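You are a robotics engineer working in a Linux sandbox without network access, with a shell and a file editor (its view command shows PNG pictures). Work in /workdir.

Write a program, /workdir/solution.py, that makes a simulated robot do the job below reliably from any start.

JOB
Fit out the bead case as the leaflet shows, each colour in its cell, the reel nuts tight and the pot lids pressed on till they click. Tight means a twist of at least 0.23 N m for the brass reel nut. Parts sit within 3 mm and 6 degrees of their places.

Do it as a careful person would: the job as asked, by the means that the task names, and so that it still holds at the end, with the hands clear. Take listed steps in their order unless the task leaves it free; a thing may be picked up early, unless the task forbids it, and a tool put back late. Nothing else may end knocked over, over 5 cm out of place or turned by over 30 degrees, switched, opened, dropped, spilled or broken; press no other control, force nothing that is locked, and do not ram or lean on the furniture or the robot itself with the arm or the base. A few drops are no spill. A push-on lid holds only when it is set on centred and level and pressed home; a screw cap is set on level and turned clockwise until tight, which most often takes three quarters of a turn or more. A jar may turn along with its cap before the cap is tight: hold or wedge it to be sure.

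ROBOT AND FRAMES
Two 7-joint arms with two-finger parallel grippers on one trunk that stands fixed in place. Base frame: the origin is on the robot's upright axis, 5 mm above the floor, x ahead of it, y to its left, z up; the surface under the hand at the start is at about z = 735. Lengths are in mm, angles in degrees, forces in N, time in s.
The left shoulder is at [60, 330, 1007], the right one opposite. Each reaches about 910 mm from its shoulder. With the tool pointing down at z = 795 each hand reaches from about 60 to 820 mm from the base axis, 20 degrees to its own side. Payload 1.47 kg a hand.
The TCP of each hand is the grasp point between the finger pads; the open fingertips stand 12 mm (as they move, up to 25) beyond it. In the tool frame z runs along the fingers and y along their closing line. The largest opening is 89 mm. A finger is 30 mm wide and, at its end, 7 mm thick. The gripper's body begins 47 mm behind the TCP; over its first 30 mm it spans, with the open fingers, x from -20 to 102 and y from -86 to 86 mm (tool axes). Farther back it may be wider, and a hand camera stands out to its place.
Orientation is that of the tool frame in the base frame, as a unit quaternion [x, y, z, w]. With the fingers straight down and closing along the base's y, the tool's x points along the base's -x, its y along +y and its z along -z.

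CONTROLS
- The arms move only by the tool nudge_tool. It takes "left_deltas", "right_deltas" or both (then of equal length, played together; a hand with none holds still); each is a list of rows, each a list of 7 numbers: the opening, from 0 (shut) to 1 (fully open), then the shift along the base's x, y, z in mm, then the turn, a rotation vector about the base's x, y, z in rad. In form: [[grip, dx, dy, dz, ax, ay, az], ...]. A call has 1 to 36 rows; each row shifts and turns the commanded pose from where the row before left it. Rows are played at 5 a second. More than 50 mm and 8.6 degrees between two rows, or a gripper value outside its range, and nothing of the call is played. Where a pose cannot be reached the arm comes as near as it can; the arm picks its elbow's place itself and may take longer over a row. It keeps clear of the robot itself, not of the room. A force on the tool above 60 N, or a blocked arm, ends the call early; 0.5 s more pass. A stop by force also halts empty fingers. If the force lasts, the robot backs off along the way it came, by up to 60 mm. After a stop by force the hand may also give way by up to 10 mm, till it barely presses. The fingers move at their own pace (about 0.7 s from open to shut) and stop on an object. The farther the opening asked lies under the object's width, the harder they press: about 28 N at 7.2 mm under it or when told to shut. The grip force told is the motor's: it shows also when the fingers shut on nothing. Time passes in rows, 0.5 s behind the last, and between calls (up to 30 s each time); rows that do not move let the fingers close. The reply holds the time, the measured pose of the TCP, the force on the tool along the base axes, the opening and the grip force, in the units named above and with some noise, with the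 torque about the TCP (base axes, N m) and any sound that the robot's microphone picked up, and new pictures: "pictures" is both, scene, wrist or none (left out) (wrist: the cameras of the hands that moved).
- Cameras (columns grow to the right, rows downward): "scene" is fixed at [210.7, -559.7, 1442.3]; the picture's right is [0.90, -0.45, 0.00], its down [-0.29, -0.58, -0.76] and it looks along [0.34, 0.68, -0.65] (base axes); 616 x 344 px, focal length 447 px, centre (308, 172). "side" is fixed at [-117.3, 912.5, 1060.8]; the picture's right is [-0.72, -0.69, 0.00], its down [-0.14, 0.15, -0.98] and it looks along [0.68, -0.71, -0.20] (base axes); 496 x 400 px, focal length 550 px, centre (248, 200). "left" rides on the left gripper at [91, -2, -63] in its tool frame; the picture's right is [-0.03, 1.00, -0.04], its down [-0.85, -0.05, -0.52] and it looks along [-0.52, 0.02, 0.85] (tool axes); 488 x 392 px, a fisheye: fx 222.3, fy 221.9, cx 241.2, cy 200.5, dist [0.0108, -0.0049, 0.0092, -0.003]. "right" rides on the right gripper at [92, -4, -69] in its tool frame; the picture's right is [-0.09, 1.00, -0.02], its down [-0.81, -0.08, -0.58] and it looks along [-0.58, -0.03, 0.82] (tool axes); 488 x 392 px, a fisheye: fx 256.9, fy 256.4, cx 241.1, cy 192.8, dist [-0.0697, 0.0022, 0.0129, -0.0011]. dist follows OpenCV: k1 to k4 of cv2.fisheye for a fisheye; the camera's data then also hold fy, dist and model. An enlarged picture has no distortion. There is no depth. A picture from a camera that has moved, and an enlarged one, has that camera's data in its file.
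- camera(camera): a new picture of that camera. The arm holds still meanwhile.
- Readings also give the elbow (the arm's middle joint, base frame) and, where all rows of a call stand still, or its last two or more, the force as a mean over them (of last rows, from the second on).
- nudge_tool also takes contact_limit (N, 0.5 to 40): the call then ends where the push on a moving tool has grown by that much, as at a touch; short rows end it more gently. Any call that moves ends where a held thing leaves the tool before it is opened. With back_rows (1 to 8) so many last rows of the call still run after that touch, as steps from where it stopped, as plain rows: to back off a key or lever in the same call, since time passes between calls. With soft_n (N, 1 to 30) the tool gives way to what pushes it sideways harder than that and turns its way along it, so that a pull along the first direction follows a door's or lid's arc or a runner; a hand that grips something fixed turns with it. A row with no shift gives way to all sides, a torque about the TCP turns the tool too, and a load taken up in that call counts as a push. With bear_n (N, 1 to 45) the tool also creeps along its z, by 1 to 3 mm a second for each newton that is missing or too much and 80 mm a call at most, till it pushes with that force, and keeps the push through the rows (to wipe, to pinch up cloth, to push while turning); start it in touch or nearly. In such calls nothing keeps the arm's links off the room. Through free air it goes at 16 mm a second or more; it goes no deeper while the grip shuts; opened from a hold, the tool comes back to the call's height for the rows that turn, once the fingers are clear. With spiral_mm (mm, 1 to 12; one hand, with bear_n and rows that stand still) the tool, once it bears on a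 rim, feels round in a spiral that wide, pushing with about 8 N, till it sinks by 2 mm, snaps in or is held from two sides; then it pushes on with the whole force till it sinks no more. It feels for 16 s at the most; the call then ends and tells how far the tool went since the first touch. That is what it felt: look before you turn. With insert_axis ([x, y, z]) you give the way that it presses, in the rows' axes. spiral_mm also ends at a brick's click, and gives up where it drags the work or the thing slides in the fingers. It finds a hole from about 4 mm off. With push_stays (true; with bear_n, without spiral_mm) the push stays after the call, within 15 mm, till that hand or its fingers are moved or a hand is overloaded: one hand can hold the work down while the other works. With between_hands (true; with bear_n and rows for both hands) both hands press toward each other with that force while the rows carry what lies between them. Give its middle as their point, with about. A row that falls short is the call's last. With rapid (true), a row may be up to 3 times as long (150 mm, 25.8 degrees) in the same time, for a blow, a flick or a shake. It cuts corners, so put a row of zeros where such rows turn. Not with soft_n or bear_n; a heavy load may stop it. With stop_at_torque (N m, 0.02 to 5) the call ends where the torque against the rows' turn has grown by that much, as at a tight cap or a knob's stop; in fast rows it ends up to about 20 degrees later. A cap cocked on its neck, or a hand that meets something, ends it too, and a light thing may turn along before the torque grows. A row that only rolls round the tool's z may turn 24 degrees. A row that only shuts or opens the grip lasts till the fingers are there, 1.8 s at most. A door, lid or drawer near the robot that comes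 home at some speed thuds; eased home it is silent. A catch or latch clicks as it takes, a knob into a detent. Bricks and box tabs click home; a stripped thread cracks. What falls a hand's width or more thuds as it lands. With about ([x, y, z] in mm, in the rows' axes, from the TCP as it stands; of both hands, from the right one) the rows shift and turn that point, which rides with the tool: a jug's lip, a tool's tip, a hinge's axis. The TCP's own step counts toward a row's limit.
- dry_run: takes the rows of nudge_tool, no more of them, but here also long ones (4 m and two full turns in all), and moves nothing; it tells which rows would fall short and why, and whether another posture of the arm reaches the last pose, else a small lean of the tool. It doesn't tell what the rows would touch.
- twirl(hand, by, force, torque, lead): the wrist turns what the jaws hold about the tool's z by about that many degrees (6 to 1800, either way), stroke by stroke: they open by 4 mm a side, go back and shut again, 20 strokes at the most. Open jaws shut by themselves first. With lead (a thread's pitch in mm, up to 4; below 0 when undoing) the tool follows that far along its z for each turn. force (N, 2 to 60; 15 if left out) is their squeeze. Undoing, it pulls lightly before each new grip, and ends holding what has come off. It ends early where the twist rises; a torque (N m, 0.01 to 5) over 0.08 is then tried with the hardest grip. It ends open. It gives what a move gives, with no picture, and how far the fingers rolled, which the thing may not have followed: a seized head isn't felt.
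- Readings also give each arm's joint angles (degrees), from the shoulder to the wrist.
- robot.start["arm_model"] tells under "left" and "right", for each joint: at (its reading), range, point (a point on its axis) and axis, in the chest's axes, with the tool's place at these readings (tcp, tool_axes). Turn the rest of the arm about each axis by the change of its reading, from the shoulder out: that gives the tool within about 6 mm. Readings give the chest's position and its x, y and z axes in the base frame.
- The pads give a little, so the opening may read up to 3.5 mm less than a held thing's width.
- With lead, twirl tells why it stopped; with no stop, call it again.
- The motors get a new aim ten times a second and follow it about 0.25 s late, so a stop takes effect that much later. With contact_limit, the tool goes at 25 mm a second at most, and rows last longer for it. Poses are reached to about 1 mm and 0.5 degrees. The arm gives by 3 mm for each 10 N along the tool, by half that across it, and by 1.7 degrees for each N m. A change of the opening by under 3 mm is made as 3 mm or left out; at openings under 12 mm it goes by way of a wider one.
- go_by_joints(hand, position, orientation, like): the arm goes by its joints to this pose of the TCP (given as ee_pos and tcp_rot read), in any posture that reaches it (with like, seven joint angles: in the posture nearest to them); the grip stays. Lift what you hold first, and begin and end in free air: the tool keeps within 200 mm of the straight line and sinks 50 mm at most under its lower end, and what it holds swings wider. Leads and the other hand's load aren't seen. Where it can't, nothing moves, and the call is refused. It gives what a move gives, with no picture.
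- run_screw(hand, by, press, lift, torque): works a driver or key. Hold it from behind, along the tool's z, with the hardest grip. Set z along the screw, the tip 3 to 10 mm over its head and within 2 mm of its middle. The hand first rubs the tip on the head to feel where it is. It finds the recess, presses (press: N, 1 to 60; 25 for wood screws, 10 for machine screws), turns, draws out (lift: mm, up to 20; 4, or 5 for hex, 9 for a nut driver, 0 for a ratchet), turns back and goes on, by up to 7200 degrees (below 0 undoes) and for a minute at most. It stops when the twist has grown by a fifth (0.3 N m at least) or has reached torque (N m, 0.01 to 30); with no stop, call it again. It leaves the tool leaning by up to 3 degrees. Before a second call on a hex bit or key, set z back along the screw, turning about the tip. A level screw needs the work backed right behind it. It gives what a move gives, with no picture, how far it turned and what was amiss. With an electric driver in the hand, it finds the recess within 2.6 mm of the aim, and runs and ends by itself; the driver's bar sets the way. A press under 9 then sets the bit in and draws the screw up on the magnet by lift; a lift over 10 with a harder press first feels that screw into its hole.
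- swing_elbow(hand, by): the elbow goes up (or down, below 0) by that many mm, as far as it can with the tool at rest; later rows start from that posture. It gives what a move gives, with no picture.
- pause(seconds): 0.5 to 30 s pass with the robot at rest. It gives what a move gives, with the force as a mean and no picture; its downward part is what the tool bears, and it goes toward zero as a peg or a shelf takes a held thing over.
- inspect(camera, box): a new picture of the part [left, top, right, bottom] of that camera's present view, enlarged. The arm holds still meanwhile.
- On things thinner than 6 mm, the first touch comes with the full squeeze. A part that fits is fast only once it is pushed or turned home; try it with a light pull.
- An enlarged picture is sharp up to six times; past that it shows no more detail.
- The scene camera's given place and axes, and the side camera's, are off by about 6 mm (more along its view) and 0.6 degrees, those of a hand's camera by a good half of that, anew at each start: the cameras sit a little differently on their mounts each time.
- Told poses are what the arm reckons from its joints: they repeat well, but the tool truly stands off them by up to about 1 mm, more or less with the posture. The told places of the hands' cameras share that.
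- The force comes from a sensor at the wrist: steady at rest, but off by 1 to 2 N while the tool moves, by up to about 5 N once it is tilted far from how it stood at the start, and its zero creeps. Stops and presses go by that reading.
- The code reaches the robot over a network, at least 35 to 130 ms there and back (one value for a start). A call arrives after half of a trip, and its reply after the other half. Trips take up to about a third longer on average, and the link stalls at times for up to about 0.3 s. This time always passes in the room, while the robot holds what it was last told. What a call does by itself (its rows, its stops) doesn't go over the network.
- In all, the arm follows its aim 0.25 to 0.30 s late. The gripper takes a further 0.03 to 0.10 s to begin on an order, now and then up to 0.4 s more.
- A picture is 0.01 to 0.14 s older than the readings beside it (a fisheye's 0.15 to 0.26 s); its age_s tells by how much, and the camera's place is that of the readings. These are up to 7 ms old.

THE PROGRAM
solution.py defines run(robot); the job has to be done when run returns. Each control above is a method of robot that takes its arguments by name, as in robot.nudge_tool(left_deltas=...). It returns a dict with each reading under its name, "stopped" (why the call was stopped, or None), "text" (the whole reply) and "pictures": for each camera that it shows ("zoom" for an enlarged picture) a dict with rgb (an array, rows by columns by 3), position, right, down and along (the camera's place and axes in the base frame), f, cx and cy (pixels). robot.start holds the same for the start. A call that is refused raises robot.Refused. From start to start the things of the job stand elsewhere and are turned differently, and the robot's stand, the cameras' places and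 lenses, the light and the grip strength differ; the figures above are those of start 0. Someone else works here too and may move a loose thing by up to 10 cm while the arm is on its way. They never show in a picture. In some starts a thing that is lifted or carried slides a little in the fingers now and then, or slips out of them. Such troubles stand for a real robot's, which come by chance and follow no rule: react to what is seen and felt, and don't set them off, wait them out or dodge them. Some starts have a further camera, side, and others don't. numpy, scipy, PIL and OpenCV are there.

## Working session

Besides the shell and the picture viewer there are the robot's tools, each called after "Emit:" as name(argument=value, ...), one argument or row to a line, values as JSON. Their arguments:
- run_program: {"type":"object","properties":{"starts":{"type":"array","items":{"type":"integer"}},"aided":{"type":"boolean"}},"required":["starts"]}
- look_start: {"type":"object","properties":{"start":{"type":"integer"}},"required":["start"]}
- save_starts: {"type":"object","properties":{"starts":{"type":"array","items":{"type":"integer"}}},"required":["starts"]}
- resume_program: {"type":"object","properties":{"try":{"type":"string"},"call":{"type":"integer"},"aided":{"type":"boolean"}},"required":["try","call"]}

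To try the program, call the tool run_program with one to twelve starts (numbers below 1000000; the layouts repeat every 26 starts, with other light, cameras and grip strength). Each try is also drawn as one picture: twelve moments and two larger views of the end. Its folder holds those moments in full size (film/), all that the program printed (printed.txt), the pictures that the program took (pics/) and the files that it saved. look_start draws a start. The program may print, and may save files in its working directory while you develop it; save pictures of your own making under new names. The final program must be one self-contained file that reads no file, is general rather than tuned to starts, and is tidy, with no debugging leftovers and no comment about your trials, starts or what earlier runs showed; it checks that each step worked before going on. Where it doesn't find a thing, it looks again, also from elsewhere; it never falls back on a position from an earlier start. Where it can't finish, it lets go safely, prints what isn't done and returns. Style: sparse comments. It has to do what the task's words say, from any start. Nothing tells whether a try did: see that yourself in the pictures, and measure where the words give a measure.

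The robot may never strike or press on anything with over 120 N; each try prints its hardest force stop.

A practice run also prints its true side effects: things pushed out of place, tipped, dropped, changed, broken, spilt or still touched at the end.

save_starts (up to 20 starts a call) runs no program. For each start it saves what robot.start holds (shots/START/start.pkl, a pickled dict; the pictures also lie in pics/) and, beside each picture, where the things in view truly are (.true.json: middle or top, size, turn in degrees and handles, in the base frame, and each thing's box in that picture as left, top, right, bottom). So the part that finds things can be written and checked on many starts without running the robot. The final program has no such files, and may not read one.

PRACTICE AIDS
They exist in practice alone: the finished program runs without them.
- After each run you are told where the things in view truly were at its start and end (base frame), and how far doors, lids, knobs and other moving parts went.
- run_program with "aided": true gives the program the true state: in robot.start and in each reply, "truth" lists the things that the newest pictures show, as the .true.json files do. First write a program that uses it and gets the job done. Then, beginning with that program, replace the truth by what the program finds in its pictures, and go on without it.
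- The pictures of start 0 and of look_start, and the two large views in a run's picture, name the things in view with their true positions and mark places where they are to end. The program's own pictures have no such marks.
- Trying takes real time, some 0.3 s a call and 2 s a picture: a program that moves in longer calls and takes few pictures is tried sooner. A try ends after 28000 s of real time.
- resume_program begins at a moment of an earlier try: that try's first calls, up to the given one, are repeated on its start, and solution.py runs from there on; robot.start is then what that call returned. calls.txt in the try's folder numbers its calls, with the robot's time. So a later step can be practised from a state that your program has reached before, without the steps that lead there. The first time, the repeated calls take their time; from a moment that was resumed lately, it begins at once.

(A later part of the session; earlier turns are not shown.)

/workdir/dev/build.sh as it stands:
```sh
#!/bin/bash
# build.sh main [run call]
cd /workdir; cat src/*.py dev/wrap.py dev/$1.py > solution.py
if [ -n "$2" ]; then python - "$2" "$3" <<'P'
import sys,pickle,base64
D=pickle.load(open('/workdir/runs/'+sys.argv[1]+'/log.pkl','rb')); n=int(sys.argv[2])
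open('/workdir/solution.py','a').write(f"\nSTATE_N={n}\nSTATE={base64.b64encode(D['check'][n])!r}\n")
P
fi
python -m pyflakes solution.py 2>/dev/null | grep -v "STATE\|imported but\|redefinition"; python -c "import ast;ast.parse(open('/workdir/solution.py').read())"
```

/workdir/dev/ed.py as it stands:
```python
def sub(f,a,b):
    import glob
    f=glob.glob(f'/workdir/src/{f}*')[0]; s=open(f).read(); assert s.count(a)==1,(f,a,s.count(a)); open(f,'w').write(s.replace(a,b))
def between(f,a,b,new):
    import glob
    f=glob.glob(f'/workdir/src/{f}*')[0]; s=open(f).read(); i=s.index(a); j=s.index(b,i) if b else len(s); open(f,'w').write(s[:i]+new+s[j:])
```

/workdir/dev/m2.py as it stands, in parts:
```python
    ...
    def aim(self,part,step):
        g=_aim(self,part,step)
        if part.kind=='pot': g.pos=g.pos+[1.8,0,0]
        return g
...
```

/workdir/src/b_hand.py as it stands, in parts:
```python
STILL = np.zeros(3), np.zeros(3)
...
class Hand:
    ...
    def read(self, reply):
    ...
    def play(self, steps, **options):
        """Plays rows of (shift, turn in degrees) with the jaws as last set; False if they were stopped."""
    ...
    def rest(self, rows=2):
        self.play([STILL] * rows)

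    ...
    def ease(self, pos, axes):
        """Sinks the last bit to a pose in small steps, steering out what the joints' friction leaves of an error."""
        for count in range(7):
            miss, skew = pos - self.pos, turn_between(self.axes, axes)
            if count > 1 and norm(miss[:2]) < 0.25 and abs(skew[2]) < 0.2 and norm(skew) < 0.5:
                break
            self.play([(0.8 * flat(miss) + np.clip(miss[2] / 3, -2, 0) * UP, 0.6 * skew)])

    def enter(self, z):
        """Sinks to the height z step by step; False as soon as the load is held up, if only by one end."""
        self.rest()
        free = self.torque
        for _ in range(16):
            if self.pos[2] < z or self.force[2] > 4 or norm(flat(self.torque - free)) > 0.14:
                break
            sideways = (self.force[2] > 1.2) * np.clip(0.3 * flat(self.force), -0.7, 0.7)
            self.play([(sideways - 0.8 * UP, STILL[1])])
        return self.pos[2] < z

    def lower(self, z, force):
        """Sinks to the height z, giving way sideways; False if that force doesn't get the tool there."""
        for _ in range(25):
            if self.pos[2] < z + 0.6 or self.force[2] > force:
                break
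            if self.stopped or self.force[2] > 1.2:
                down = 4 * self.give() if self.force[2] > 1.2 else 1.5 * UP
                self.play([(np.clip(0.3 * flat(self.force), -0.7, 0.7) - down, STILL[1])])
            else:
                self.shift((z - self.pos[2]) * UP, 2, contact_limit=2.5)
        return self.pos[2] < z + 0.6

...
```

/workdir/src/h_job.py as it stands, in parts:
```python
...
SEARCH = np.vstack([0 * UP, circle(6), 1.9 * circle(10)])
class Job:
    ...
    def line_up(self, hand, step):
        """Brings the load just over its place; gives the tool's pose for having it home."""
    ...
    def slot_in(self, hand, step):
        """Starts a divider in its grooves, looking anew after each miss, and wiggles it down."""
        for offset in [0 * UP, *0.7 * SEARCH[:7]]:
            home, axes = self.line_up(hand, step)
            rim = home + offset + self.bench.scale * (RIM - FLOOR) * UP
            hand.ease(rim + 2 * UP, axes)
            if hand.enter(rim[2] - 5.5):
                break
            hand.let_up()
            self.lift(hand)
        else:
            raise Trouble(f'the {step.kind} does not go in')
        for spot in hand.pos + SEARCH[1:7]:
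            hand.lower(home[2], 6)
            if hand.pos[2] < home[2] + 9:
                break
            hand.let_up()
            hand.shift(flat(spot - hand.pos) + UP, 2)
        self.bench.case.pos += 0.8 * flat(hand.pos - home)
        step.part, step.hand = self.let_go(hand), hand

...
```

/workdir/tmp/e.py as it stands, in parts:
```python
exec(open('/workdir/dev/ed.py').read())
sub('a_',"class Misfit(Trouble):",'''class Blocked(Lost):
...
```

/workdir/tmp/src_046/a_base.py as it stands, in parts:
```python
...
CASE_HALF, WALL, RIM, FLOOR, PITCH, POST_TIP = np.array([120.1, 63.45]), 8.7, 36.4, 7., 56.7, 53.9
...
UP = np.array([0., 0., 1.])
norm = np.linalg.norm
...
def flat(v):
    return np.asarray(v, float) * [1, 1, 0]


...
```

Emit:
run_program(
  starts=[122,128,136,137],
)

```text
start 122: the program ran to its end; ended at 567 s after 434 calls; force stops 0; side effects: none; picture: runs/051_start122/film.png
truly, at the start (base frame, mm): oak bead case middle [553.0, 218.0, 767.0], turned -86.0 degrees; long divider middle [699.0, 304.0, 759.0], turned -111.0 degrees; short divider middle [638.0, 36.0, 759.0], turned 172.0 degrees; short divider middle [632.0, -8.0, 759.0], turned 172.0 degrees; short divider middle [626.0, -52.0, 759.0], turned 172.0 degrees; orange bead pot middle [532.0, 418.0, 766.0], turned 29.0 degrees; green bead pot middle [358.0, 364.0, 766.0], turned -157.0 degrees; yellow bead pot middle [461.0, -104.0, 766.0], turned 5.0 degrees; blue bead pot middle [439.0, 580.0, 766.0], turned -85.0 degrees; purple bead pot middle [522.0, 593.0, 766.0], turned -135.0 degrees; red bead pot middle [418.0, 376.0, 766.0], turned -46.0 degrees; pink cord reel middle [459.0, 5.0, 756.0], turned 120.0 degrees; teal cord reel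 middle [511.0, 505.0, 756.0], turned -163.0 degrees; white pot lid middle [320.0, 555.0, 744.0], turned -15.0 degrees; white pot lid middle [802.0, 491.0, 744.0], turned -132.0 degrees; white pot lid middle [683.0, 132.0, 744.0], turned -142.0 degrees
truly, at the end (base frame, mm): oak bead case middle [552.0, 217.0, 767.0], turned -86.0 degrees; long divider middle [552.0, 217.0, 761.0], turned 94.0 degrees; short divider middle [547.0, 277.0, 761.0], turned -176.0 degrees; short divider middle [553.0, 217.0, 761.0], turned -176.0 degrees; short divider middle [557.0, 156.0, 761.0], turned -176.0 degrees; orange bead pot middle [532.0, 418.0, 766.0], turned 29.0 degrees; green bead pot middle [358.0, 364.0, 766.0], turned -157.0 degrees; yellow bead pot middle [461.0, -104.0, 766.0], turned 5.0 degrees; blue bead pot middle [439.0, 580.0, 766.0], turned -85.0 degrees; purple bead pot middle [522.0, 593.0, 766.0], turned -135.0 degrees; red bead pot middle [418.0, 376.0, 766.0], turned -46.0 degrees; pink cord reel middle [459.0, 5.0, 756.0], turned 120.0 degrees; teal cord reel middle [511.0, 505.0, 756.0], turned -163.0 degrees; white pot lid middle [320.0, 555.0, 744.0], turned -15.0 degrees; white pot lid middle [802.0, 491.0, 744.0], turned -132.0 degrees; white pot lid middle [683.0, 132.0, 744.0], turned -142.0 degrees
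The bead case is fitted out.
{'long divider': 5, 'short divider 1': 2, 'short divider 2': 2, 'short divider 3': 3}

start 128: the program ran to its end; ended at 612 s after 444 calls; force stops 0; side effects: none; picture: runs/051_start128/film.png
truly, at the start (base frame, mm): oak bead case middle [547.0, 38.0, 765.0], turned -104.0 degrees; long divider middle [666.0, 17.0, 757.0], turned -99.0 degrees; short divider middle [641.0, -175.0, 757.0], turned 169.0 degrees; short divider middle [633.0, -217.0, 757.0], turned 169.0 degrees; short divider middle [625.0, -260.0, 757.0], turned 169.0 degrees; blue bead pot middle [826.0, 140.0, 764.0], turned -39.0 degrees; orange bead pot middle [529.0, 212.0, 764.0], turned 76.0 degrees; yellow bead pot middle [646.0, 235.0, 764.0], turned -151.0 degrees; purple bead pot middle [753.0, 150.0, 764.0], turned -50.0 degrees; red bead pot middle [417.0, -126.0, 764.0], turned -38.0 degrees; green bead pot middle [725.0, 314.0, 764.0], turned 68.0 degrees; teal cord reel middle [852.0, 409.0, 754.0], turned 64.0 degrees; pink cord reel middle [349.0, -303.0, 754.0], turned -134.0 degrees; white pot lid middle [541.0, 354.0, 742.0], turned 154.0 degrees; white pot lid middle [433.0, -292.0, 742.0], turned 80.0 degrees; white pot lid middle [406.0, -51.0, 742.0], turned -92.0 degrees
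truly, at the end (base frame, mm): oak bead case middle [548.0, 39.0, 765.0], turned -104.0 degrees; long divider middle [548.0, 39.0, 759.0], turned -104.0 degrees; short divider middle [533.0, -19.0, 759.0], turned 166.0 degrees; short divider middle [562.0, 97.0, 759.0], turned 166.0 degrees; short divider middle [548.0, 39.0, 759.0], turned 166.0 degrees; blue bead pot middle [826.0, 140.0, 764.0], turned -39.0 degrees; orange bead pot middle [529.0, 212.0, 764.0], turned 76.0 degrees; yellow bead pot middle [646.0, 235.0, 764.0], turned -151.0 degrees; purple bead pot middle [753.0, 150.0, 764.0], turned -50.0 degrees; red bead pot middle [417.0, -126.0, 764.0], turned -38.0 degrees; green bead pot middle [725.0, 314.0, 764.0], turned 68.0 degrees; teal cord reel middle [852.0, 409.0, 754.0], turned 64.0 degrees; pink cord reel middle [349.0, -303.0, 754.0], turned -134.0 degrees; white pot lid middle [541.0, 354.0, 742.0], turned 154.0 degrees; white pot lid middle [433.0, -292.0, 742.0], turned 80.0 degrees; white pot lid middle [406.0, -51.0, 742.0], turned -92.0 degrees
Setback: the short divider has shifted in the fingers
The bead case is fitted out.
{'long divider': 3, 'short divider 1': 3, 'short divider 2': 3, 'short divider 3': 3}

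start 136: the program ran to its end; ended at 485 s after 354 calls; force stops 0; side effects: none; picture: runs/051_start136/film.png
truly, at the start (base frame, mm): oak bead case middle [581.0, -71.0, 765.0], turned -120.0 degrees; long divider middle [733.0, -55.0, 757.0], turned -113.0 degrees; short divider middle [685.0, -326.0, 757.0], turned 128.0 degrees; short divider middle [650.0, -353.0, 757.0], turned 128.0 degrees; short divider middle [598.0, -404.0, 752.0], turned 136.0 degrees; red bead pot middle [741.0, -208.0, 764.0], turned 53.0 degrees; purple bead pot middle [558.0, 301.0, 764.0], turned 168.0 degrees; yellow bead pot middle [675.0, 143.0, 764.0], turned -3.0 degrees; orange bead pot middle [688.0, 310.0, 764.0], turned -112.0 degrees; green bead pot middle [558.0, 153.0, 764.0], turned 161.0 degrees; blue bead pot middle [848.0, 122.0, 764.0], turned -9.0 degrees; teal cord reel middle [347.0, -368.0, 754.0], turned -54.0 degrees; pink cord reel middle [745.0, 220.0, 754.0], turned -50.0 degrees; white pot lid middle [483.0, 62.0, 741.0], turned 85.0 degrees; white pot lid middle [476.0, 276.0, 741.0], turned -138.0 degrees; white pot lid middle [447.0, -10.0, 741.0], turned -127.0 degrees
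truly, at the end (base frame, mm): oak bead case middle [581.0, -71.0, 765.0], turned -121.0 degrees; long divider middle [581.0, -71.0, 759.0], turned -121.0 degrees; short divider middle [612.0, -19.0, 759.0], turned 149.0 degrees; short divider middle [581.0, -71.0, 759.0], turned 149.0 degrees; short divider middle [550.0, -124.0, 759.0], turned 150.0 degrees; red bead pot middle [741.0, -208.0, 764.0], turned 53.0 degrees; purple bead pot middle [558.0, 301.0, 764.0], turned 168.0 degrees; yellow bead pot middle [675.0, 143.0, 764.0], turned -3.0 degrees; orange bead pot middle [688.0, 310.0, 764.0], turned -112.0 degrees; green bead pot middle [558.0, 153.0, 764.0], turned 161.0 degrees; blue bead pot middle [848.0, 122.0, 764.0], turned -9.0 degrees; teal cord reel middle [347.0, -368.0, 754.0], turned -54.0 degrees; pink cord reel middle [745.0, 220.0, 754.0], turned -50.0 degrees; white pot lid middle [483.0, 62.0, 741.0], turned 85.0 degrees; white pot lid middle [476.0, 276.0, 741.0], turned -138.0 degrees; white pot lid middle [447.0, -10.0, 741.0], turned -127.0 degrees
The bead case is fitted out.
{'long divider': 2, 'short divider 1': 1, 'short divider 2': 3, 'short divider 3': 3}

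start 137: the program ran to its end; ended at 633 s after 505 calls; force stops 0; side effects: none; picture: runs/051_start137/film.png
truly, at the start (base frame, mm): oak bead case middle [611.0, -85.0, 761.0], turned -104.0 degrees; long divider middle [754.0, -4.0, 753.0], turned -93.0 degrees; short divider middle [769.0, -169.0, 753.0], turned 173.0 degrees; short divider middle [764.0, -209.0, 753.0], turned 173.0 degrees; short divider middle [759.0, -249.0, 753.0], turned 173.0 degrees; red bead pot middle [626.0, 321.0, 760.0], turned -11.0 degrees; purple bead pot middle [717.0, -345.0, 760.0], turned 173.0 degrees; yellow bead pot middle [554.0, 211.0, 760.0], turned 64.0 degrees; orange bead pot middle [493.0, 154.0, 760.0], turned 140.0 degrees; green bead pot middle [784.0, 149.0, 760.0], turned -35.0 degrees; blue bead pot middle [819.0, 214.0, 760.0], turned -106.0 degrees; teal cord reel middle [476.0, -54.0, 751.0], turned -2.0 degrees; pink cord reel middle [725.0, 153.0, 751.0], turned 95.0 degrees; white pot lid middle [554.0, 311.0, 740.0], turned -118.0 degrees; white pot lid middle [467.0, 337.0, 740.0], turned 79.0 degrees; white pot lid middle [450.0, -272.0, 740.0], turned 125.0 degrees
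truly, at the end (base frame, mm): oak bead case middle [612.0, -85.0, 761.0], turned -103.0 degrees; long divider middle [612.0, -84.0, 755.0], turned -103.0 degrees; short divider middle [625.0, -30.0, 755.0], turned 167.0 degrees; short divider middle [612.0, -84.0, 755.0], turned 167.0 degrees; short divider middle [599.0, -139.0, 755.0], turned 167.0 degrees; red bead pot middle [626.0, 321.0, 760.0], turned -11.0 degrees; purple bead pot middle [717.0, -345.0, 760.0], turned 173.0 degrees; yellow bead pot middle [554.0, 211.0, 760.0], turned 64.0 degrees; orange bead pot middle [493.0, 154.0, 760.0], turned 140.0 degrees; green bead pot middle [784.0, 149.0, 760.0], turned -35.0 degrees; blue bead pot middle [819.0, 214.0, 760.0], turned -106.0 degrees; teal cord reel middle [476.0, -54.0, 751.0], turned -2.0 degrees; pink cord reel middle [725.0, 153.0, 751.0], turned 95.0 degrees; white pot lid middle [554.0, 311.0, 740.0], turned -118.0 degrees; white pot lid middle [467.0, 337.0, 740.0], turned 79.0 degrees; white pot lid middle [450.0, -272.0, 740.0], turned 125.0 degrees
The bead case is fitted out.
{'long divider': 7, 'short divider 1': 3, 'short divider 2': 3, 'short divider 3': 3}
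```

```bash
cd /workdir; for r in 051_start137 051_start122; do echo $r; awk '/^STEP short/{exit} /^STEP long/{p=1} p' runs/$r/trace.txt | awk '/FAULT/{print} /enter<slot/{l2=l1;l1=$0;e=1;next} e&&/^  #/{print l2; print l1; e=0} /fit see_load/{s=$0} /ease<slot/&&s{print s; s=""}' | sed -E 's/ +/ /g; s/\[ /[/g; s/ \]/]/g; s/ q \[[^]]*\]//; s/<slot_in<do_step//' | cut -c1-120; done; grep -B3 -A1 TROUBLE runs/051_start128/trace.txt | sed -E 's/ +/ /g' | cut -c1-200
```

```text
051_start137
FAULT 238 1.9 -0.79
 fit see_load<line_up long divider [97] share 0.77 d [-0.98 -0.14 0.] [0. 0. 0.] at [612.08 -85.12 777.27]
 #109 t212 R enter [593.4 -162.8 808.5] [75.5 45.9] F [-0.2 0.5 2.3] T 0.03 o 4.0
 #110 t213 R enter [593. -162.5 808.] [75.5 46.] F [-1. -0.4 4.3] T 0.01 o 4.0
FAULT 212 1.5 0.07
 fit see_load<line_up long divider [117] share 0.61 d [0. -0.15 0.] [0. -0. 0.] at [612.55 -84.77 776.91]
 #128 t231 R enter [592.6 -162.7 808.3] [76.5 45.9] F [0. 0.4 0.] T 0.01 o 4.0
 #129 t231 R enter [592.6 -162.5 808.1] [76.6 45.8] F [-0.4 0.5 2.4] T 0.01 o 4.0
 fit see_load<line_up long divider [136] share 0.75 d [-0.2 0.19 0.] [0. 0. 0.] at [611.91 -85.05 777.24]
 #149 t251 R enter [593.8 -161.7 808.5] [76.2 45.8] F [-0.7 0.6 2.5] T 0.02 o 4.0
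 #150 t252 R enter [593.8 -161.6 808.4] [76.2 45.8] F [-1.4 0.2 4.7] T 0.03 o 4.0
 fit see_load<line_up long divider [158] share 0.78 d [0. 0.03 0.] [0. -0. 0.] at [612.5 -84.41 777.65]
 #170 t272 R enter [593.4 -160.9 808.1] [76.6 45.9] F [0.1 0.2 0.5] T 0.02 o 4.0
 #171 t272 R enter [593.4 -161.1 808.1] [76.1 45.8] F [-0.6 -0.6 2.7] T 0.07 o 4.0
 fit see_load<line_up long divider [178] share 0.90 d [-0.33 -0.25 0.] [0. 0. 0.] at [612.27 -84.46 776.73]
 #189 t290 R enter [592.2 -161.7 807.2] [76.2 45.6] F [0.1 -0.4 0.5] T 0.03 o 4.0
 #190 t291 R enter [592.2 -161.8 806.7] [76.1 45.8] F [-0.1 -0.2 1.] T 0.0 o 4.0
 fit see_load<line_up long divider [198] share 0.80 d [-0. 0.09 0.] [0. -0. 0.] at [612.04 -83.5 777.01]
 #209 t310 R enter [592.7 -162.3 808.2] [76.3 45.4] F [-0.3 0.2 0.] T 0.03 o 4.0
 #210 t311 R enter [592.8 -161.5 807.7] [76.2 45.5] F [0. 0.3 0.5] T 0.08 o 4.0
 fit see_load<line_up long divider [216] share 0.83 d [-0.78 -0.19 0.] [0. 0. 0.] at [612.33 -85.12 777.88]
 #233 t332 R enter [592.7 -162.7 804.] [76.4 45.4] F [0.3 0.4 0.] T 0.04 o 4.0
 #234 t333 R enter [592.5 -162.9 802.9] [76.4 45.4] F [0.2 0.4 0.] T 0.02 o 4.0
051_start122
FAULT 166 1.3 0.39
 fit see_load<line_up long divider [102] share 0.83 d [0.4 0.11 0.] [-0. -0. 0.] at [553.07 216.41 784.43]
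 #115 t227 L enter [551.2 245.6 816.9] [-85.6 0.2] F [-0.2 -0.3 -0.1] T -0.01 o 4.1
 #116 t228 L enter [550.8 245.4 816.2] [-85.4 0.2] F [-1.1 0.3 0.9] T -0.12 o 4.3
FAULT 242 1.5 -0.19
 fit see_load<line_up long divider [124] share 0.73 d [0. 0.21 0.] [-0. -0. 0.] at [552.34 217.47 784.38]
 #138 t249 L enter [550.3 245. 816.] [-85.9 0.1] F [0.1 -0.2 0.2] T 0.03 o 4.1
 #139 t250 L enter [550.1 244.9 815.3] [-85.9 0.3] F [-0.3 0.6 1.8] T 0.05 o 4.3
 fit see_load<line_up long divider [146] share 0.63 d [-0.01 0.15 0.] [-0. -0. -0.] at [552.15 217.07 783.59]
 #158 t268 L enter [551.7 244.6 815.8] [-85.5 0.3] F [-0.3 0.2 0.5] T 0.0 o 4.1
 #159 t269 L enter [551.7 244.8 815.1] [-85.5 0.3] F [-0.5 0.7 1.] T 0.0 o 4.1
 fit see_load<line_up long divider [167] share 0.53 d [-0. -0.07 0.] [-0. -0. -0.] at [553.23 216.79 783.78]
 #180 t289 L enter [551.7 244.7 817.] [-86.1 0.] F [-0.2 -0.2 -0.2] T 0.01 o 4.1
 #181 t290 L enter [551.7 244.6 815.7] [-85.7 -0.2] F [-0.9 0.7 1.2] T -0.1 o 4.3
 fit see_load<line_up long divider [188] share 0.71 d [-0. -0.05 0.] [-0. -0. 0.] at [552.98 216.68 783.31]
 #204 t311 L enter [551.2 244.7 813.] [-85.9 0.1] F [-0.1 -0.6 -0.4] T 0.01 o 4.1
 #205 t312 L enter [551.3 244.7 811.6] [-85.9 0.1] F [0.2 -0.7 -0.3] T 0.0 o 4.1
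 #172 t293 R lift<pick<do_step [ 613.9 -169.8 820.9] [-10.2 0.2] F [ 0.3 -0.2 -0.2] T 0.01 o 4.0 q [ -4 23 -15 36]
 #173 t296 R go<travel<line_up [535.9 102.5 880.5] [-13.7 -0.1] F [-0.1 0. -0.2] T 0.01 o 4.0 q [ 24 26 -18 65]
 fit see_load<line_up short divider [174] share 0.71 d [ 3.68 0.45 -0. ] [ 0. -0. 0.] at [565.56 95.4 836.75]
TROUBLE Trouble the short divider has shifted in the fingers
 #175 t300 R go<travel<set_down [ 693.2 -360. 866.8] [-0.1 0.1] F [-0.3 0. -0.2] T 0.01 o 4.0 q [-18 22 -15 6]
```

```bash
cd /workdir; python - <<'E'
exec(open('/workdir/dev/ed.py').read())
between('b_','    def enter(self, z):','    def lower(self, z, force):','''    def enter(self, z, offsets):
        """Sinks to the height z step by step; while the load is held up, if only by one end, it tries the offsets."""
        self.rest()
        free, spots = self.torque, list(self.aim[0] + offsets)
        while self.pos[2] > z and self.aim[0][2] > z - 5 and spots:
            held_up = self.force[2] > 2 or norm(flat(self.torque - free)) > 0.13
            self.play([(flat(spots.pop(0) - self.aim[0]) if held_up else -0.7 * UP, STILL[1])])
        return self.pos[2] <= z

''')
sub('h_','''        for offset in [0 * UP, *0.7 * SEARCH[:7]]:
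            home, axes = self.line_up(hand, step)
            rim = home + offset + self.bench.scale * (RIM - FLOOR) * UP
            hand.ease(rim + 2 * UP, axes)
            if hand.enter(rim[2] - 5.5):
''','''        for _ in range(4):
            home, axes = self.line_up(hand, step)
            rim = home + self.bench.scale * (RIM - FLOOR) * UP
            hand.ease(rim + 2 * UP, axes)
            if hand.enter(rim[2] - 5.5, SEARCH[1:]):
''')
E
dev/build.sh x3
```

```text
(no output)
```

Emit:
run_program(
  starts=[122,128,137,138],
)

```text
start 122: the program ran to its end; ended at 409 s after 265 calls; force stops 0; side effects: none; picture: runs/052_start122/film.png
truly, at the start (base frame, mm): oak bead case middle [553.0, 218.0, 767.0], turned -86.0 degrees; long divider middle [699.0, 304.0, 759.0], turned -111.0 degrees; short divider middle [638.0, 36.0, 759.0], turned 172.0 degrees; short divider middle [632.0, -8.0, 759.0], turned 172.0 degrees; short divider middle [626.0, -52.0, 759.0], turned 172.0 degrees; orange bead pot middle [532.0, 418.0, 766.0], turned 29.0 degrees; green bead pot middle [358.0, 364.0, 766.0], turned -157.0 degrees; yellow bead pot middle [461.0, -104.0, 766.0], turned 5.0 degrees; blue bead pot middle [439.0, 580.0, 766.0], turned -85.0 degrees; purple bead pot middle [522.0, 593.0, 766.0], turned -135.0 degrees; red bead pot middle [418.0, 376.0, 766.0], turned -46.0 degrees; pink cord reel middle [459.0, 5.0, 756.0], turned 120.0 degrees; teal cord reel middle [511.0, 505.0, 756.0], turned -163.0 degrees; white pot lid middle [320.0, 555.0, 744.0], turned -15.0 degrees; white pot lid middle [802.0, 491.0, 744.0], turned -132.0 degrees; white pot lid middle [683.0, 132.0, 744.0], turned -142.0 degrees
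truly, at the end (base frame, mm): oak bead case middle [552.0, 217.0, 767.0], turned -85.0 degrees; long divider middle [552.0, 217.0, 761.0], turned 95.0 degrees; short divider middle [546.0, 278.0, 761.0], turned -175.0 degrees; short divider middle [552.0, 217.0, 761.0], turned -175.0 degrees; short divider middle [558.0, 156.0, 761.0], turned -175.0 degrees; orange bead pot middle [532.0, 418.0, 766.0], turned 29.0 degrees; green bead pot middle [358.0, 364.0, 766.0], turned -157.0 degrees; yellow bead pot middle [461.0, -104.0, 766.0], turned 5.0 degrees; blue bead pot middle [439.0, 580.0, 766.0], turned -85.0 degrees; purple bead pot middle [522.0, 593.0, 766.0], turned -135.0 degrees; red bead pot middle [418.0, 376.0, 766.0], turned -46.0 degrees; pink cord reel middle [459.0, 5.0, 756.0], turned 120.0 degrees; teal cord reel middle [511.0, 505.0, 756.0], turned -163.0 degrees; white pot lid middle [320.0, 555.0, 744.0], turned -15.0 degrees; white pot lid middle [802.0, 491.0, 744.0], turned -132.0 degrees; white pot lid middle [683.0, 132.0, 744.0], turned -142.0 degrees
The bead case is fitted out.
{'long divider': 1, 'short divider 1': 1, 'short divider 2': 1, 'short divider 3': 1}

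start 128: the program ran to its end; ended at 452 s after 307 calls; force stops 0; side effects: none; picture: runs/052_start128/film.png
truly, at the start (base frame, mm): oak bead case middle [547.0, 38.0, 765.0], turned -104.0 degrees; long divider middle [666.0, 17.0, 757.0], turned -99.0 degrees; short divider middle [641.0, -175.0, 757.0], turned 169.0 degrees; short divider middle [633.0, -217.0, 757.0], turned 169.0 degrees; short divider middle [625.0, -260.0, 757.0], turned 169.0 degrees; blue bead pot middle [826.0, 140.0, 764.0], turned -39.0 degrees; orange bead pot middle [529.0, 212.0, 764.0], turned 76.0 degrees; yellow bead pot middle [646.0, 235.0, 764.0], turned -151.0 degrees; purple bead pot middle [753.0, 150.0, 764.0], turned -50.0 degrees; red bead pot middle [417.0, -126.0, 764.0], turned -38.0 degrees; green bead pot middle [725.0, 314.0, 764.0], turned 68.0 degrees; teal cord reel middle [852.0, 409.0, 754.0], turned 64.0 degrees; pink cord reel middle [349.0, -303.0, 754.0], turned -134.0 degrees; white pot lid middle [541.0, 354.0, 742.0], turned 154.0 degrees; white pot lid middle [433.0, -292.0, 742.0], turned 80.0 degrees; white pot lid middle [406.0, -51.0, 742.0], turned -92.0 degrees
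truly, at the end (base frame, mm): oak bead case middle [546.0, 38.0, 765.0], turned -104.0 degrees; long divider middle [546.0, 38.0, 759.0], turned -104.0 degrees; short divider middle [560.0, 96.0, 759.0], turned 166.0 degrees; short divider middle [545.0, 37.0, 759.0], turned 166.0 degrees; short divider middle [532.0, -21.0, 759.0], turned 166.0 degrees; blue bead pot middle [826.0, 140.0, 764.0], turned -39.0 degrees; orange bead pot middle [529.0, 212.0, 764.0], turned 76.0 degrees; yellow bead pot middle [646.0, 235.0, 764.0], turned -151.0 degrees; purple bead pot middle [753.0, 150.0, 764.0], turned -50.0 degrees; red bead pot middle [417.0, -126.0, 764.0], turned -38.0 degrees; green bead pot middle [725.0, 314.0, 764.0], turned 68.0 degrees; teal cord reel middle [852.0, 409.0, 754.0], turned 64.0 degrees; pink cord reel middle [349.0, -303.0, 754.0], turned -134.0 degrees; white pot lid middle [541.0, 354.0, 742.0], turned 154.0 degrees; white pot lid middle [433.0, -292.0, 742.0], turned 80.0 degrees; white pot lid middle [406.0, -51.0, 742.0], turned -92.0 degrees
The bead case is fitted out.
{'long divider': 1, 'short divider 1': 2, 'short divider 2': 1, 'short divider 3': 1}

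start 137: the program ran to its end; ended at 554 s after 388 calls; force stops 0; side effects: none; picture: runs/052_start137/film.png
truly, at the start (base frame, mm): oak bead case middle [611.0, -85.0, 761.0], turned -104.0 degrees; long divider middle [754.0, -4.0, 753.0], turned -93.0 degrees; short divider middle [769.0, -169.0, 753.0], turned 173.0 degrees; short divider middle [764.0, -209.0, 753.0], turned 173.0 degrees; short divider middle [759.0, -249.0, 753.0], turned 173.0 degrees; red bead pot middle [626.0, 321.0, 760.0], turned -11.0 degrees; purple bead pot middle [717.0, -345.0, 760.0], turned 173.0 degrees; yellow bead pot middle [554.0, 211.0, 760.0], turned 64.0 degrees; orange bead pot middle [493.0, 154.0, 760.0], turned 140.0 degrees; green bead pot middle [784.0, 149.0, 760.0], turned -35.0 degrees; blue bead pot middle [819.0, 214.0, 760.0], turned -106.0 degrees; teal cord reel middle [476.0, -54.0, 751.0], turned -2.0 degrees; pink cord reel middle [725.0, 153.0, 751.0], turned 95.0 degrees; white pot lid middle [554.0, 311.0, 740.0], turned -118.0 degrees; white pot lid middle [467.0, 337.0, 740.0], turned 79.0 degrees; white pot lid middle [450.0, -272.0, 740.0], turned 125.0 degrees
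truly, at the end (base frame, mm): oak bead case middle [614.0, -89.0, 761.0], turned -102.0 degrees; long divider middle [614.0, -89.0, 755.0], turned -102.0 degrees; short divider middle [626.0, -34.0, 755.0], turned 168.0 degrees; short divider middle [613.0, -89.0, 755.0], turned 168.0 degrees; short divider middle [601.0, -144.0, 755.0], turned 168.0 degrees; red bead pot middle [626.0, 321.0, 760.0], turned -11.0 degrees; purple bead pot middle [717.0, -345.0, 760.0], turned 173.0 degrees; yellow bead pot middle [554.0, 211.0, 760.0], turned 64.0 degrees; orange bead pot middle [493.0, 154.0, 760.0], turned 140.0 degrees; green bead pot middle [784.0, 149.0, 760.0], turned -35.0 degrees; blue bead pot middle [819.0, 214.0, 760.0], turned -106.0 degrees; teal cord reel middle [476.0, -54.0, 751.0], turned -2.0 degrees; pink cord reel middle [725.0, 153.0, 751.0], turned 95.0 degrees; white pot lid middle [554.0, 311.0, 740.0], turned -118.0 degrees; white pot lid middle [467.0, 337.0, 740.0], turned 79.0 degrees; white pot lid middle [450.0, -272.0, 740.0], turned 125.0 degrees
Setback: the long divider has shifted in the fingers
Setback: the short divider is not where it was
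The bead case is fitted out.
{'long divider': 2, 'short divider 1': 1, 'short divider 2': 1, 'short divider 3': 1}

start 138: the program ran to its end; ended at 564 s after 409 calls; force stops 0; side effects: none; picture: runs/052_start138/film.png
truly, at the start (base frame, mm): oak bead case middle [651.0, 4.0, 757.0], turned -89.0 degrees; long divider middle [777.0, -35.0, 750.0], turned -104.0 degrees; short divider middle [732.0, -181.0, 750.0], turned 173.0 degrees; short divider middle [728.0, -221.0, 750.0], turned 174.0 degrees; short divider middle [724.0, -261.0, 750.0], turned 174.0 degrees; blue bead pot middle [716.0, 383.0, 756.0], turned -59.0 degrees; orange bead pot middle [549.0, 95.0, 756.0], turned 91.0 degrees; yellow bead pot middle [628.0, 245.0, 756.0], turned -174.0 degrees; purple bead pot middle [840.0, -73.0, 756.0], turned 42.0 degrees; red bead pot middle [747.0, -381.0, 756.0], turned 14.0 degrees; green bead pot middle [511.0, 300.0, 756.0], turned 92.0 degrees; teal cord reel middle [704.0, 192.0, 747.0], turned 121.0 degrees; pink cord reel middle [547.0, -102.0, 747.0], turned -38.0 degrees; white pot lid middle [875.0, 155.0, 736.0], turned -147.0 degrees; white pot lid middle [734.0, 247.0, 736.0], turned -177.0 degrees; white pot lid middle [869.0, 406.0, 736.0], turned -31.0 degrees
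truly, at the end (base frame, mm): oak bead case middle [651.0, 5.0, 757.0], turned -89.0 degrees; long divider middle [651.0, 5.0, 751.0], turned -89.0 degrees; short divider middle [650.0, 60.0, 751.0], turned -179.0 degrees; short divider middle [651.0, 5.0, 751.0], turned -179.0 degrees; short divider middle [652.0, -50.0, 751.0], turned -179.0 degrees; blue bead pot middle [716.0, 383.0, 756.0], turned -59.0 degrees; orange bead pot middle [549.0, 95.0, 756.0], turned 91.0 degrees; yellow bead pot middle [628.0, 245.0, 756.0], turned -174.0 degrees; purple bead pot middle [840.0, -73.0, 756.0], turned 42.0 degrees; red bead pot middle [747.0, -381.0, 756.0], turned 14.0 degrees; green bead pot middle [511.0, 300.0, 756.0], turned 92.0 degrees; teal cord reel middle [704.0, 192.0, 747.0], turned 121.0 degrees; pink cord reel middle [547.0, -102.0, 747.0], turned -38.0 degrees; white pot lid middle [875.0, 155.0, 736.0], turned -147.0 degrees; white pot lid middle [734.0, 247.0, 736.0], turned -177.0 degrees; white pot lid middle [869.0, 406.0, 736.0], turned -31.0 degrees
Setback: the short divider has slipped out of the fingers
The bead case is fitted out.
{'long divider': 1, 'short divider 1': 1, 'short divider 2': 1, 'short divider 3': 3}
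```

```bash
cd /workdir; f(){ sed -E 's/ +/ /g; s/\[ /[/g; s/ \]/]/g; s/ q \[[^]]*\]//; s/<slot_in<do_step//' | cut -c1-150; }; awk '/^TROUBLE/{print;exit} /^FAULT/{p=1} p' runs/052_start137/trace.txt | f | sed -n '1p;7,50p'; echo; grep -B5 TROUBLE runs/052_start138/trace.txt | f
```

```text
FAULT 238 1.9 -0.79
 #98 t206 R ease [594. -163.1 810.2] [75.3 45.9] F [0. 0.3 -0.6] T -0.01 o 4.0
 #99 t207 R ease [594. -163. 810.1] [75.3 45.9] F [0.1 0.3 -0.4] T -0.01 o 4.0
 #100 t208 R rest<enter<slot_in [594. -163. 810.1] [75.3 45.9] F [0.1 0.3 -0.4] T 0.0 o 4.0
 #101 t209 R enter [593.1 -163.7 809.3] [75.3 45.9] F [0.3 0.3 -0.3] T 0.03 o 4.0
 #102 t209 R enter [593.2 -163.7 809.4] [75.3 45.9] F [0.3 0.1 -0.2] T 0.04 o 4.0
 #103 t210 R enter [593.2 -163.5 808.4] [75.3 45.9] F [0.3 0.5 -0.3] T 0.02 o 4.0
 #104 t211 R enter [593.4 -163.7 807.4] [75.3 46.1] F [0.4 0.1 0.2] T 0.04 o 4.0
 #105 t212 R enter [593.6 -163.6 807.5] [75.4 45.9] F [0.1 -0.3 1.9] T 0.06 o 4.0
 #106 t213 R enter [593.8 -163.5 807.5] [75.4 45.9] F [-2.2 -1.4 2.9] T 0.03 o 4.0
 #107 t213 R enter [594. -162.9 807.6] [75.4 45.9] F [-1.9 -1.7 3.1] T 0.02 o 4.0
 #108 t214 R enter [593.4 -162.7 807.1] [75.2 46.] F [0.7 0.8 1.4] T -0.04 o 4.0
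 #109 t215 R enter [593.4 -162.7 807.] [75.4 46.] F [0.7 0.9 1.2] T -0.01 o 4.0
 #110 t216 R enter [592.8 -164.1 807.4] [75.3 45.8] F [-0.1 0.2 2.7] T 0.02 o 4.0
 #111 t217 R enter [593.6 -164.5 807.6] [75.5 45.7] F [-1.9 -1.1 3.9] T 0.05 o 4.0
 #112 t218 R enter [594. -164.5 807.7] [75.4 45.7] F [-3.8 -1.8 4.6] T -0.01 o 4.0
 #113 t218 R enter [594. -164.5 807.7] [75.4 45.7] F [-4.1 -3.1 4.5] T 0.02 o 4.0
 #114 t219 R enter [593.9 -164.4 807.7] [75.4 45.6] F [-1.9 -2.8 3.7] T 0.03 o 4.0
 #115 t220 R enter [592.7 -161.6 806.5] [75.4 45.9] F [0.3 -0.2 0.3] T 0.01 o 4.0
 #116 t221 R enter [592.1 -162.8 806.6] [75.5 45.8] F [0.4 0.3 -0.1] T 0.02 o 4.0
 #117 t222 R enter [592.1 -162.9 805.9] [75.5 46.1] F [-0.1 -0.2 0.9] T 0.06 o 4.0
 #118 t222 R enter [591.3 -163. 806.5] [75.4 46.] F [0.8 0.9 0.5] T 0.01 o 4.0
 #119 t223 R enter [591.5 -163. 805.3] [75.6 45.9] F [0. 2.1 0.2] T 0.09 o 4.0
 #120 t224 R enter [591.9 -163.6 805.5] [75.6 46.] F [-0.3 2.9 0.4] T 0.09 o 4.0
 #121 t225 R enter [592.3 -164.1 805.7] [75.6 46.] F [-0.5 3. 0.4] T 0.08 o 4.0
 #122 t226 R enter [594.1 -165.1 805.9] [75.5 46.] F [-1.1 2.1 0.3] T 0.03 o 4.0
 #123 t226 R enter [594.9 -165.7 805.5] [75.4 46.2] F [-0.7 0.2 0.2] T 0.02 o 4.0
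 #124 t228 R lift [595.3 -164.5 811.6] [75.5 45.6] F [0.3 0.3 -0.4] T 0.02 o 4.0
 #125 t229 R lift [594.9 -164.6 841.3] [75.5 45.6] F [0.2 0.3 -0.2] T 0.0 o 4.0
 #126 t232 R go<travel<line_up [593.1 -161.9 874.7] [76.2 45.9] F [0.1 0.3 -0.4] T -0.02 o 4.0
 fit see_load<line_up long divider [127] share 0.92 d [3.97 0.1 0.] [0. -0. 0.] at [614.17 -80.08 836.53]
TROUBLE Trouble the long divider has shifted in the fingers

 #138 t250 R ease<grip<pick [704.6 -177.7 791.7] [-6.8 0.2] F [-0.1 -0.2 0.1] T 0.01 o 16.6
 #139 t253 R lower<grip<pick [704.7 -177.5 774.4] [-6.9 0.1] F [0.1 -0.2 -0.2] T 0.01 o 16.6
 #140 t254 R rest<jaws<grip [704.7 -177.4 774.4] [-6.9 0.1] F [-0.2 -0.2 -0.1] T 0.0 o 3.6 g 25.1
 #141 t255 R lift<pick<do_step [704.8 -177.4 780.5] [-6.9 0.1] F [-0.1 -0.1 -0.3] T 0.01 o 3.6
 #142 t257 R lift<pick<do_step [704.7 -178. 810.3] [-6.9 0.1] F [-0.2 0.1 -0.1] T 0.0 o 0.0 stopped in row 4 (right hand): the held thing left the too
TROUBLE Lost the short divider has slipped out of the fingers
```

```bash
cd /workdir; python - <<'E'
exec(open('/workdir/dev/ed.py').read())
sub('b_','''        free, spots = self.torque, list(self.aim[0] + offsets)
''','''        free, spots, foot = self.torque, list(self.aim[0] + offsets), self.axes[2] @ self.hold[0] / 1000 * UP
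''')
sub('b_','''norm(flat(self.torque - free)) > 0.13''','''norm(flat(self.torque - free - np.cross(foot, self.force))) > 0.13''')
E
rm -rf tmp/src_053; cp -r src tmp/src_053; cat src/*.py > solution.py; python -c "import solution" && wc -l solution.py; awk 'length>135' solution.py | wc -l
```

```text
1852 solution.py
0
```

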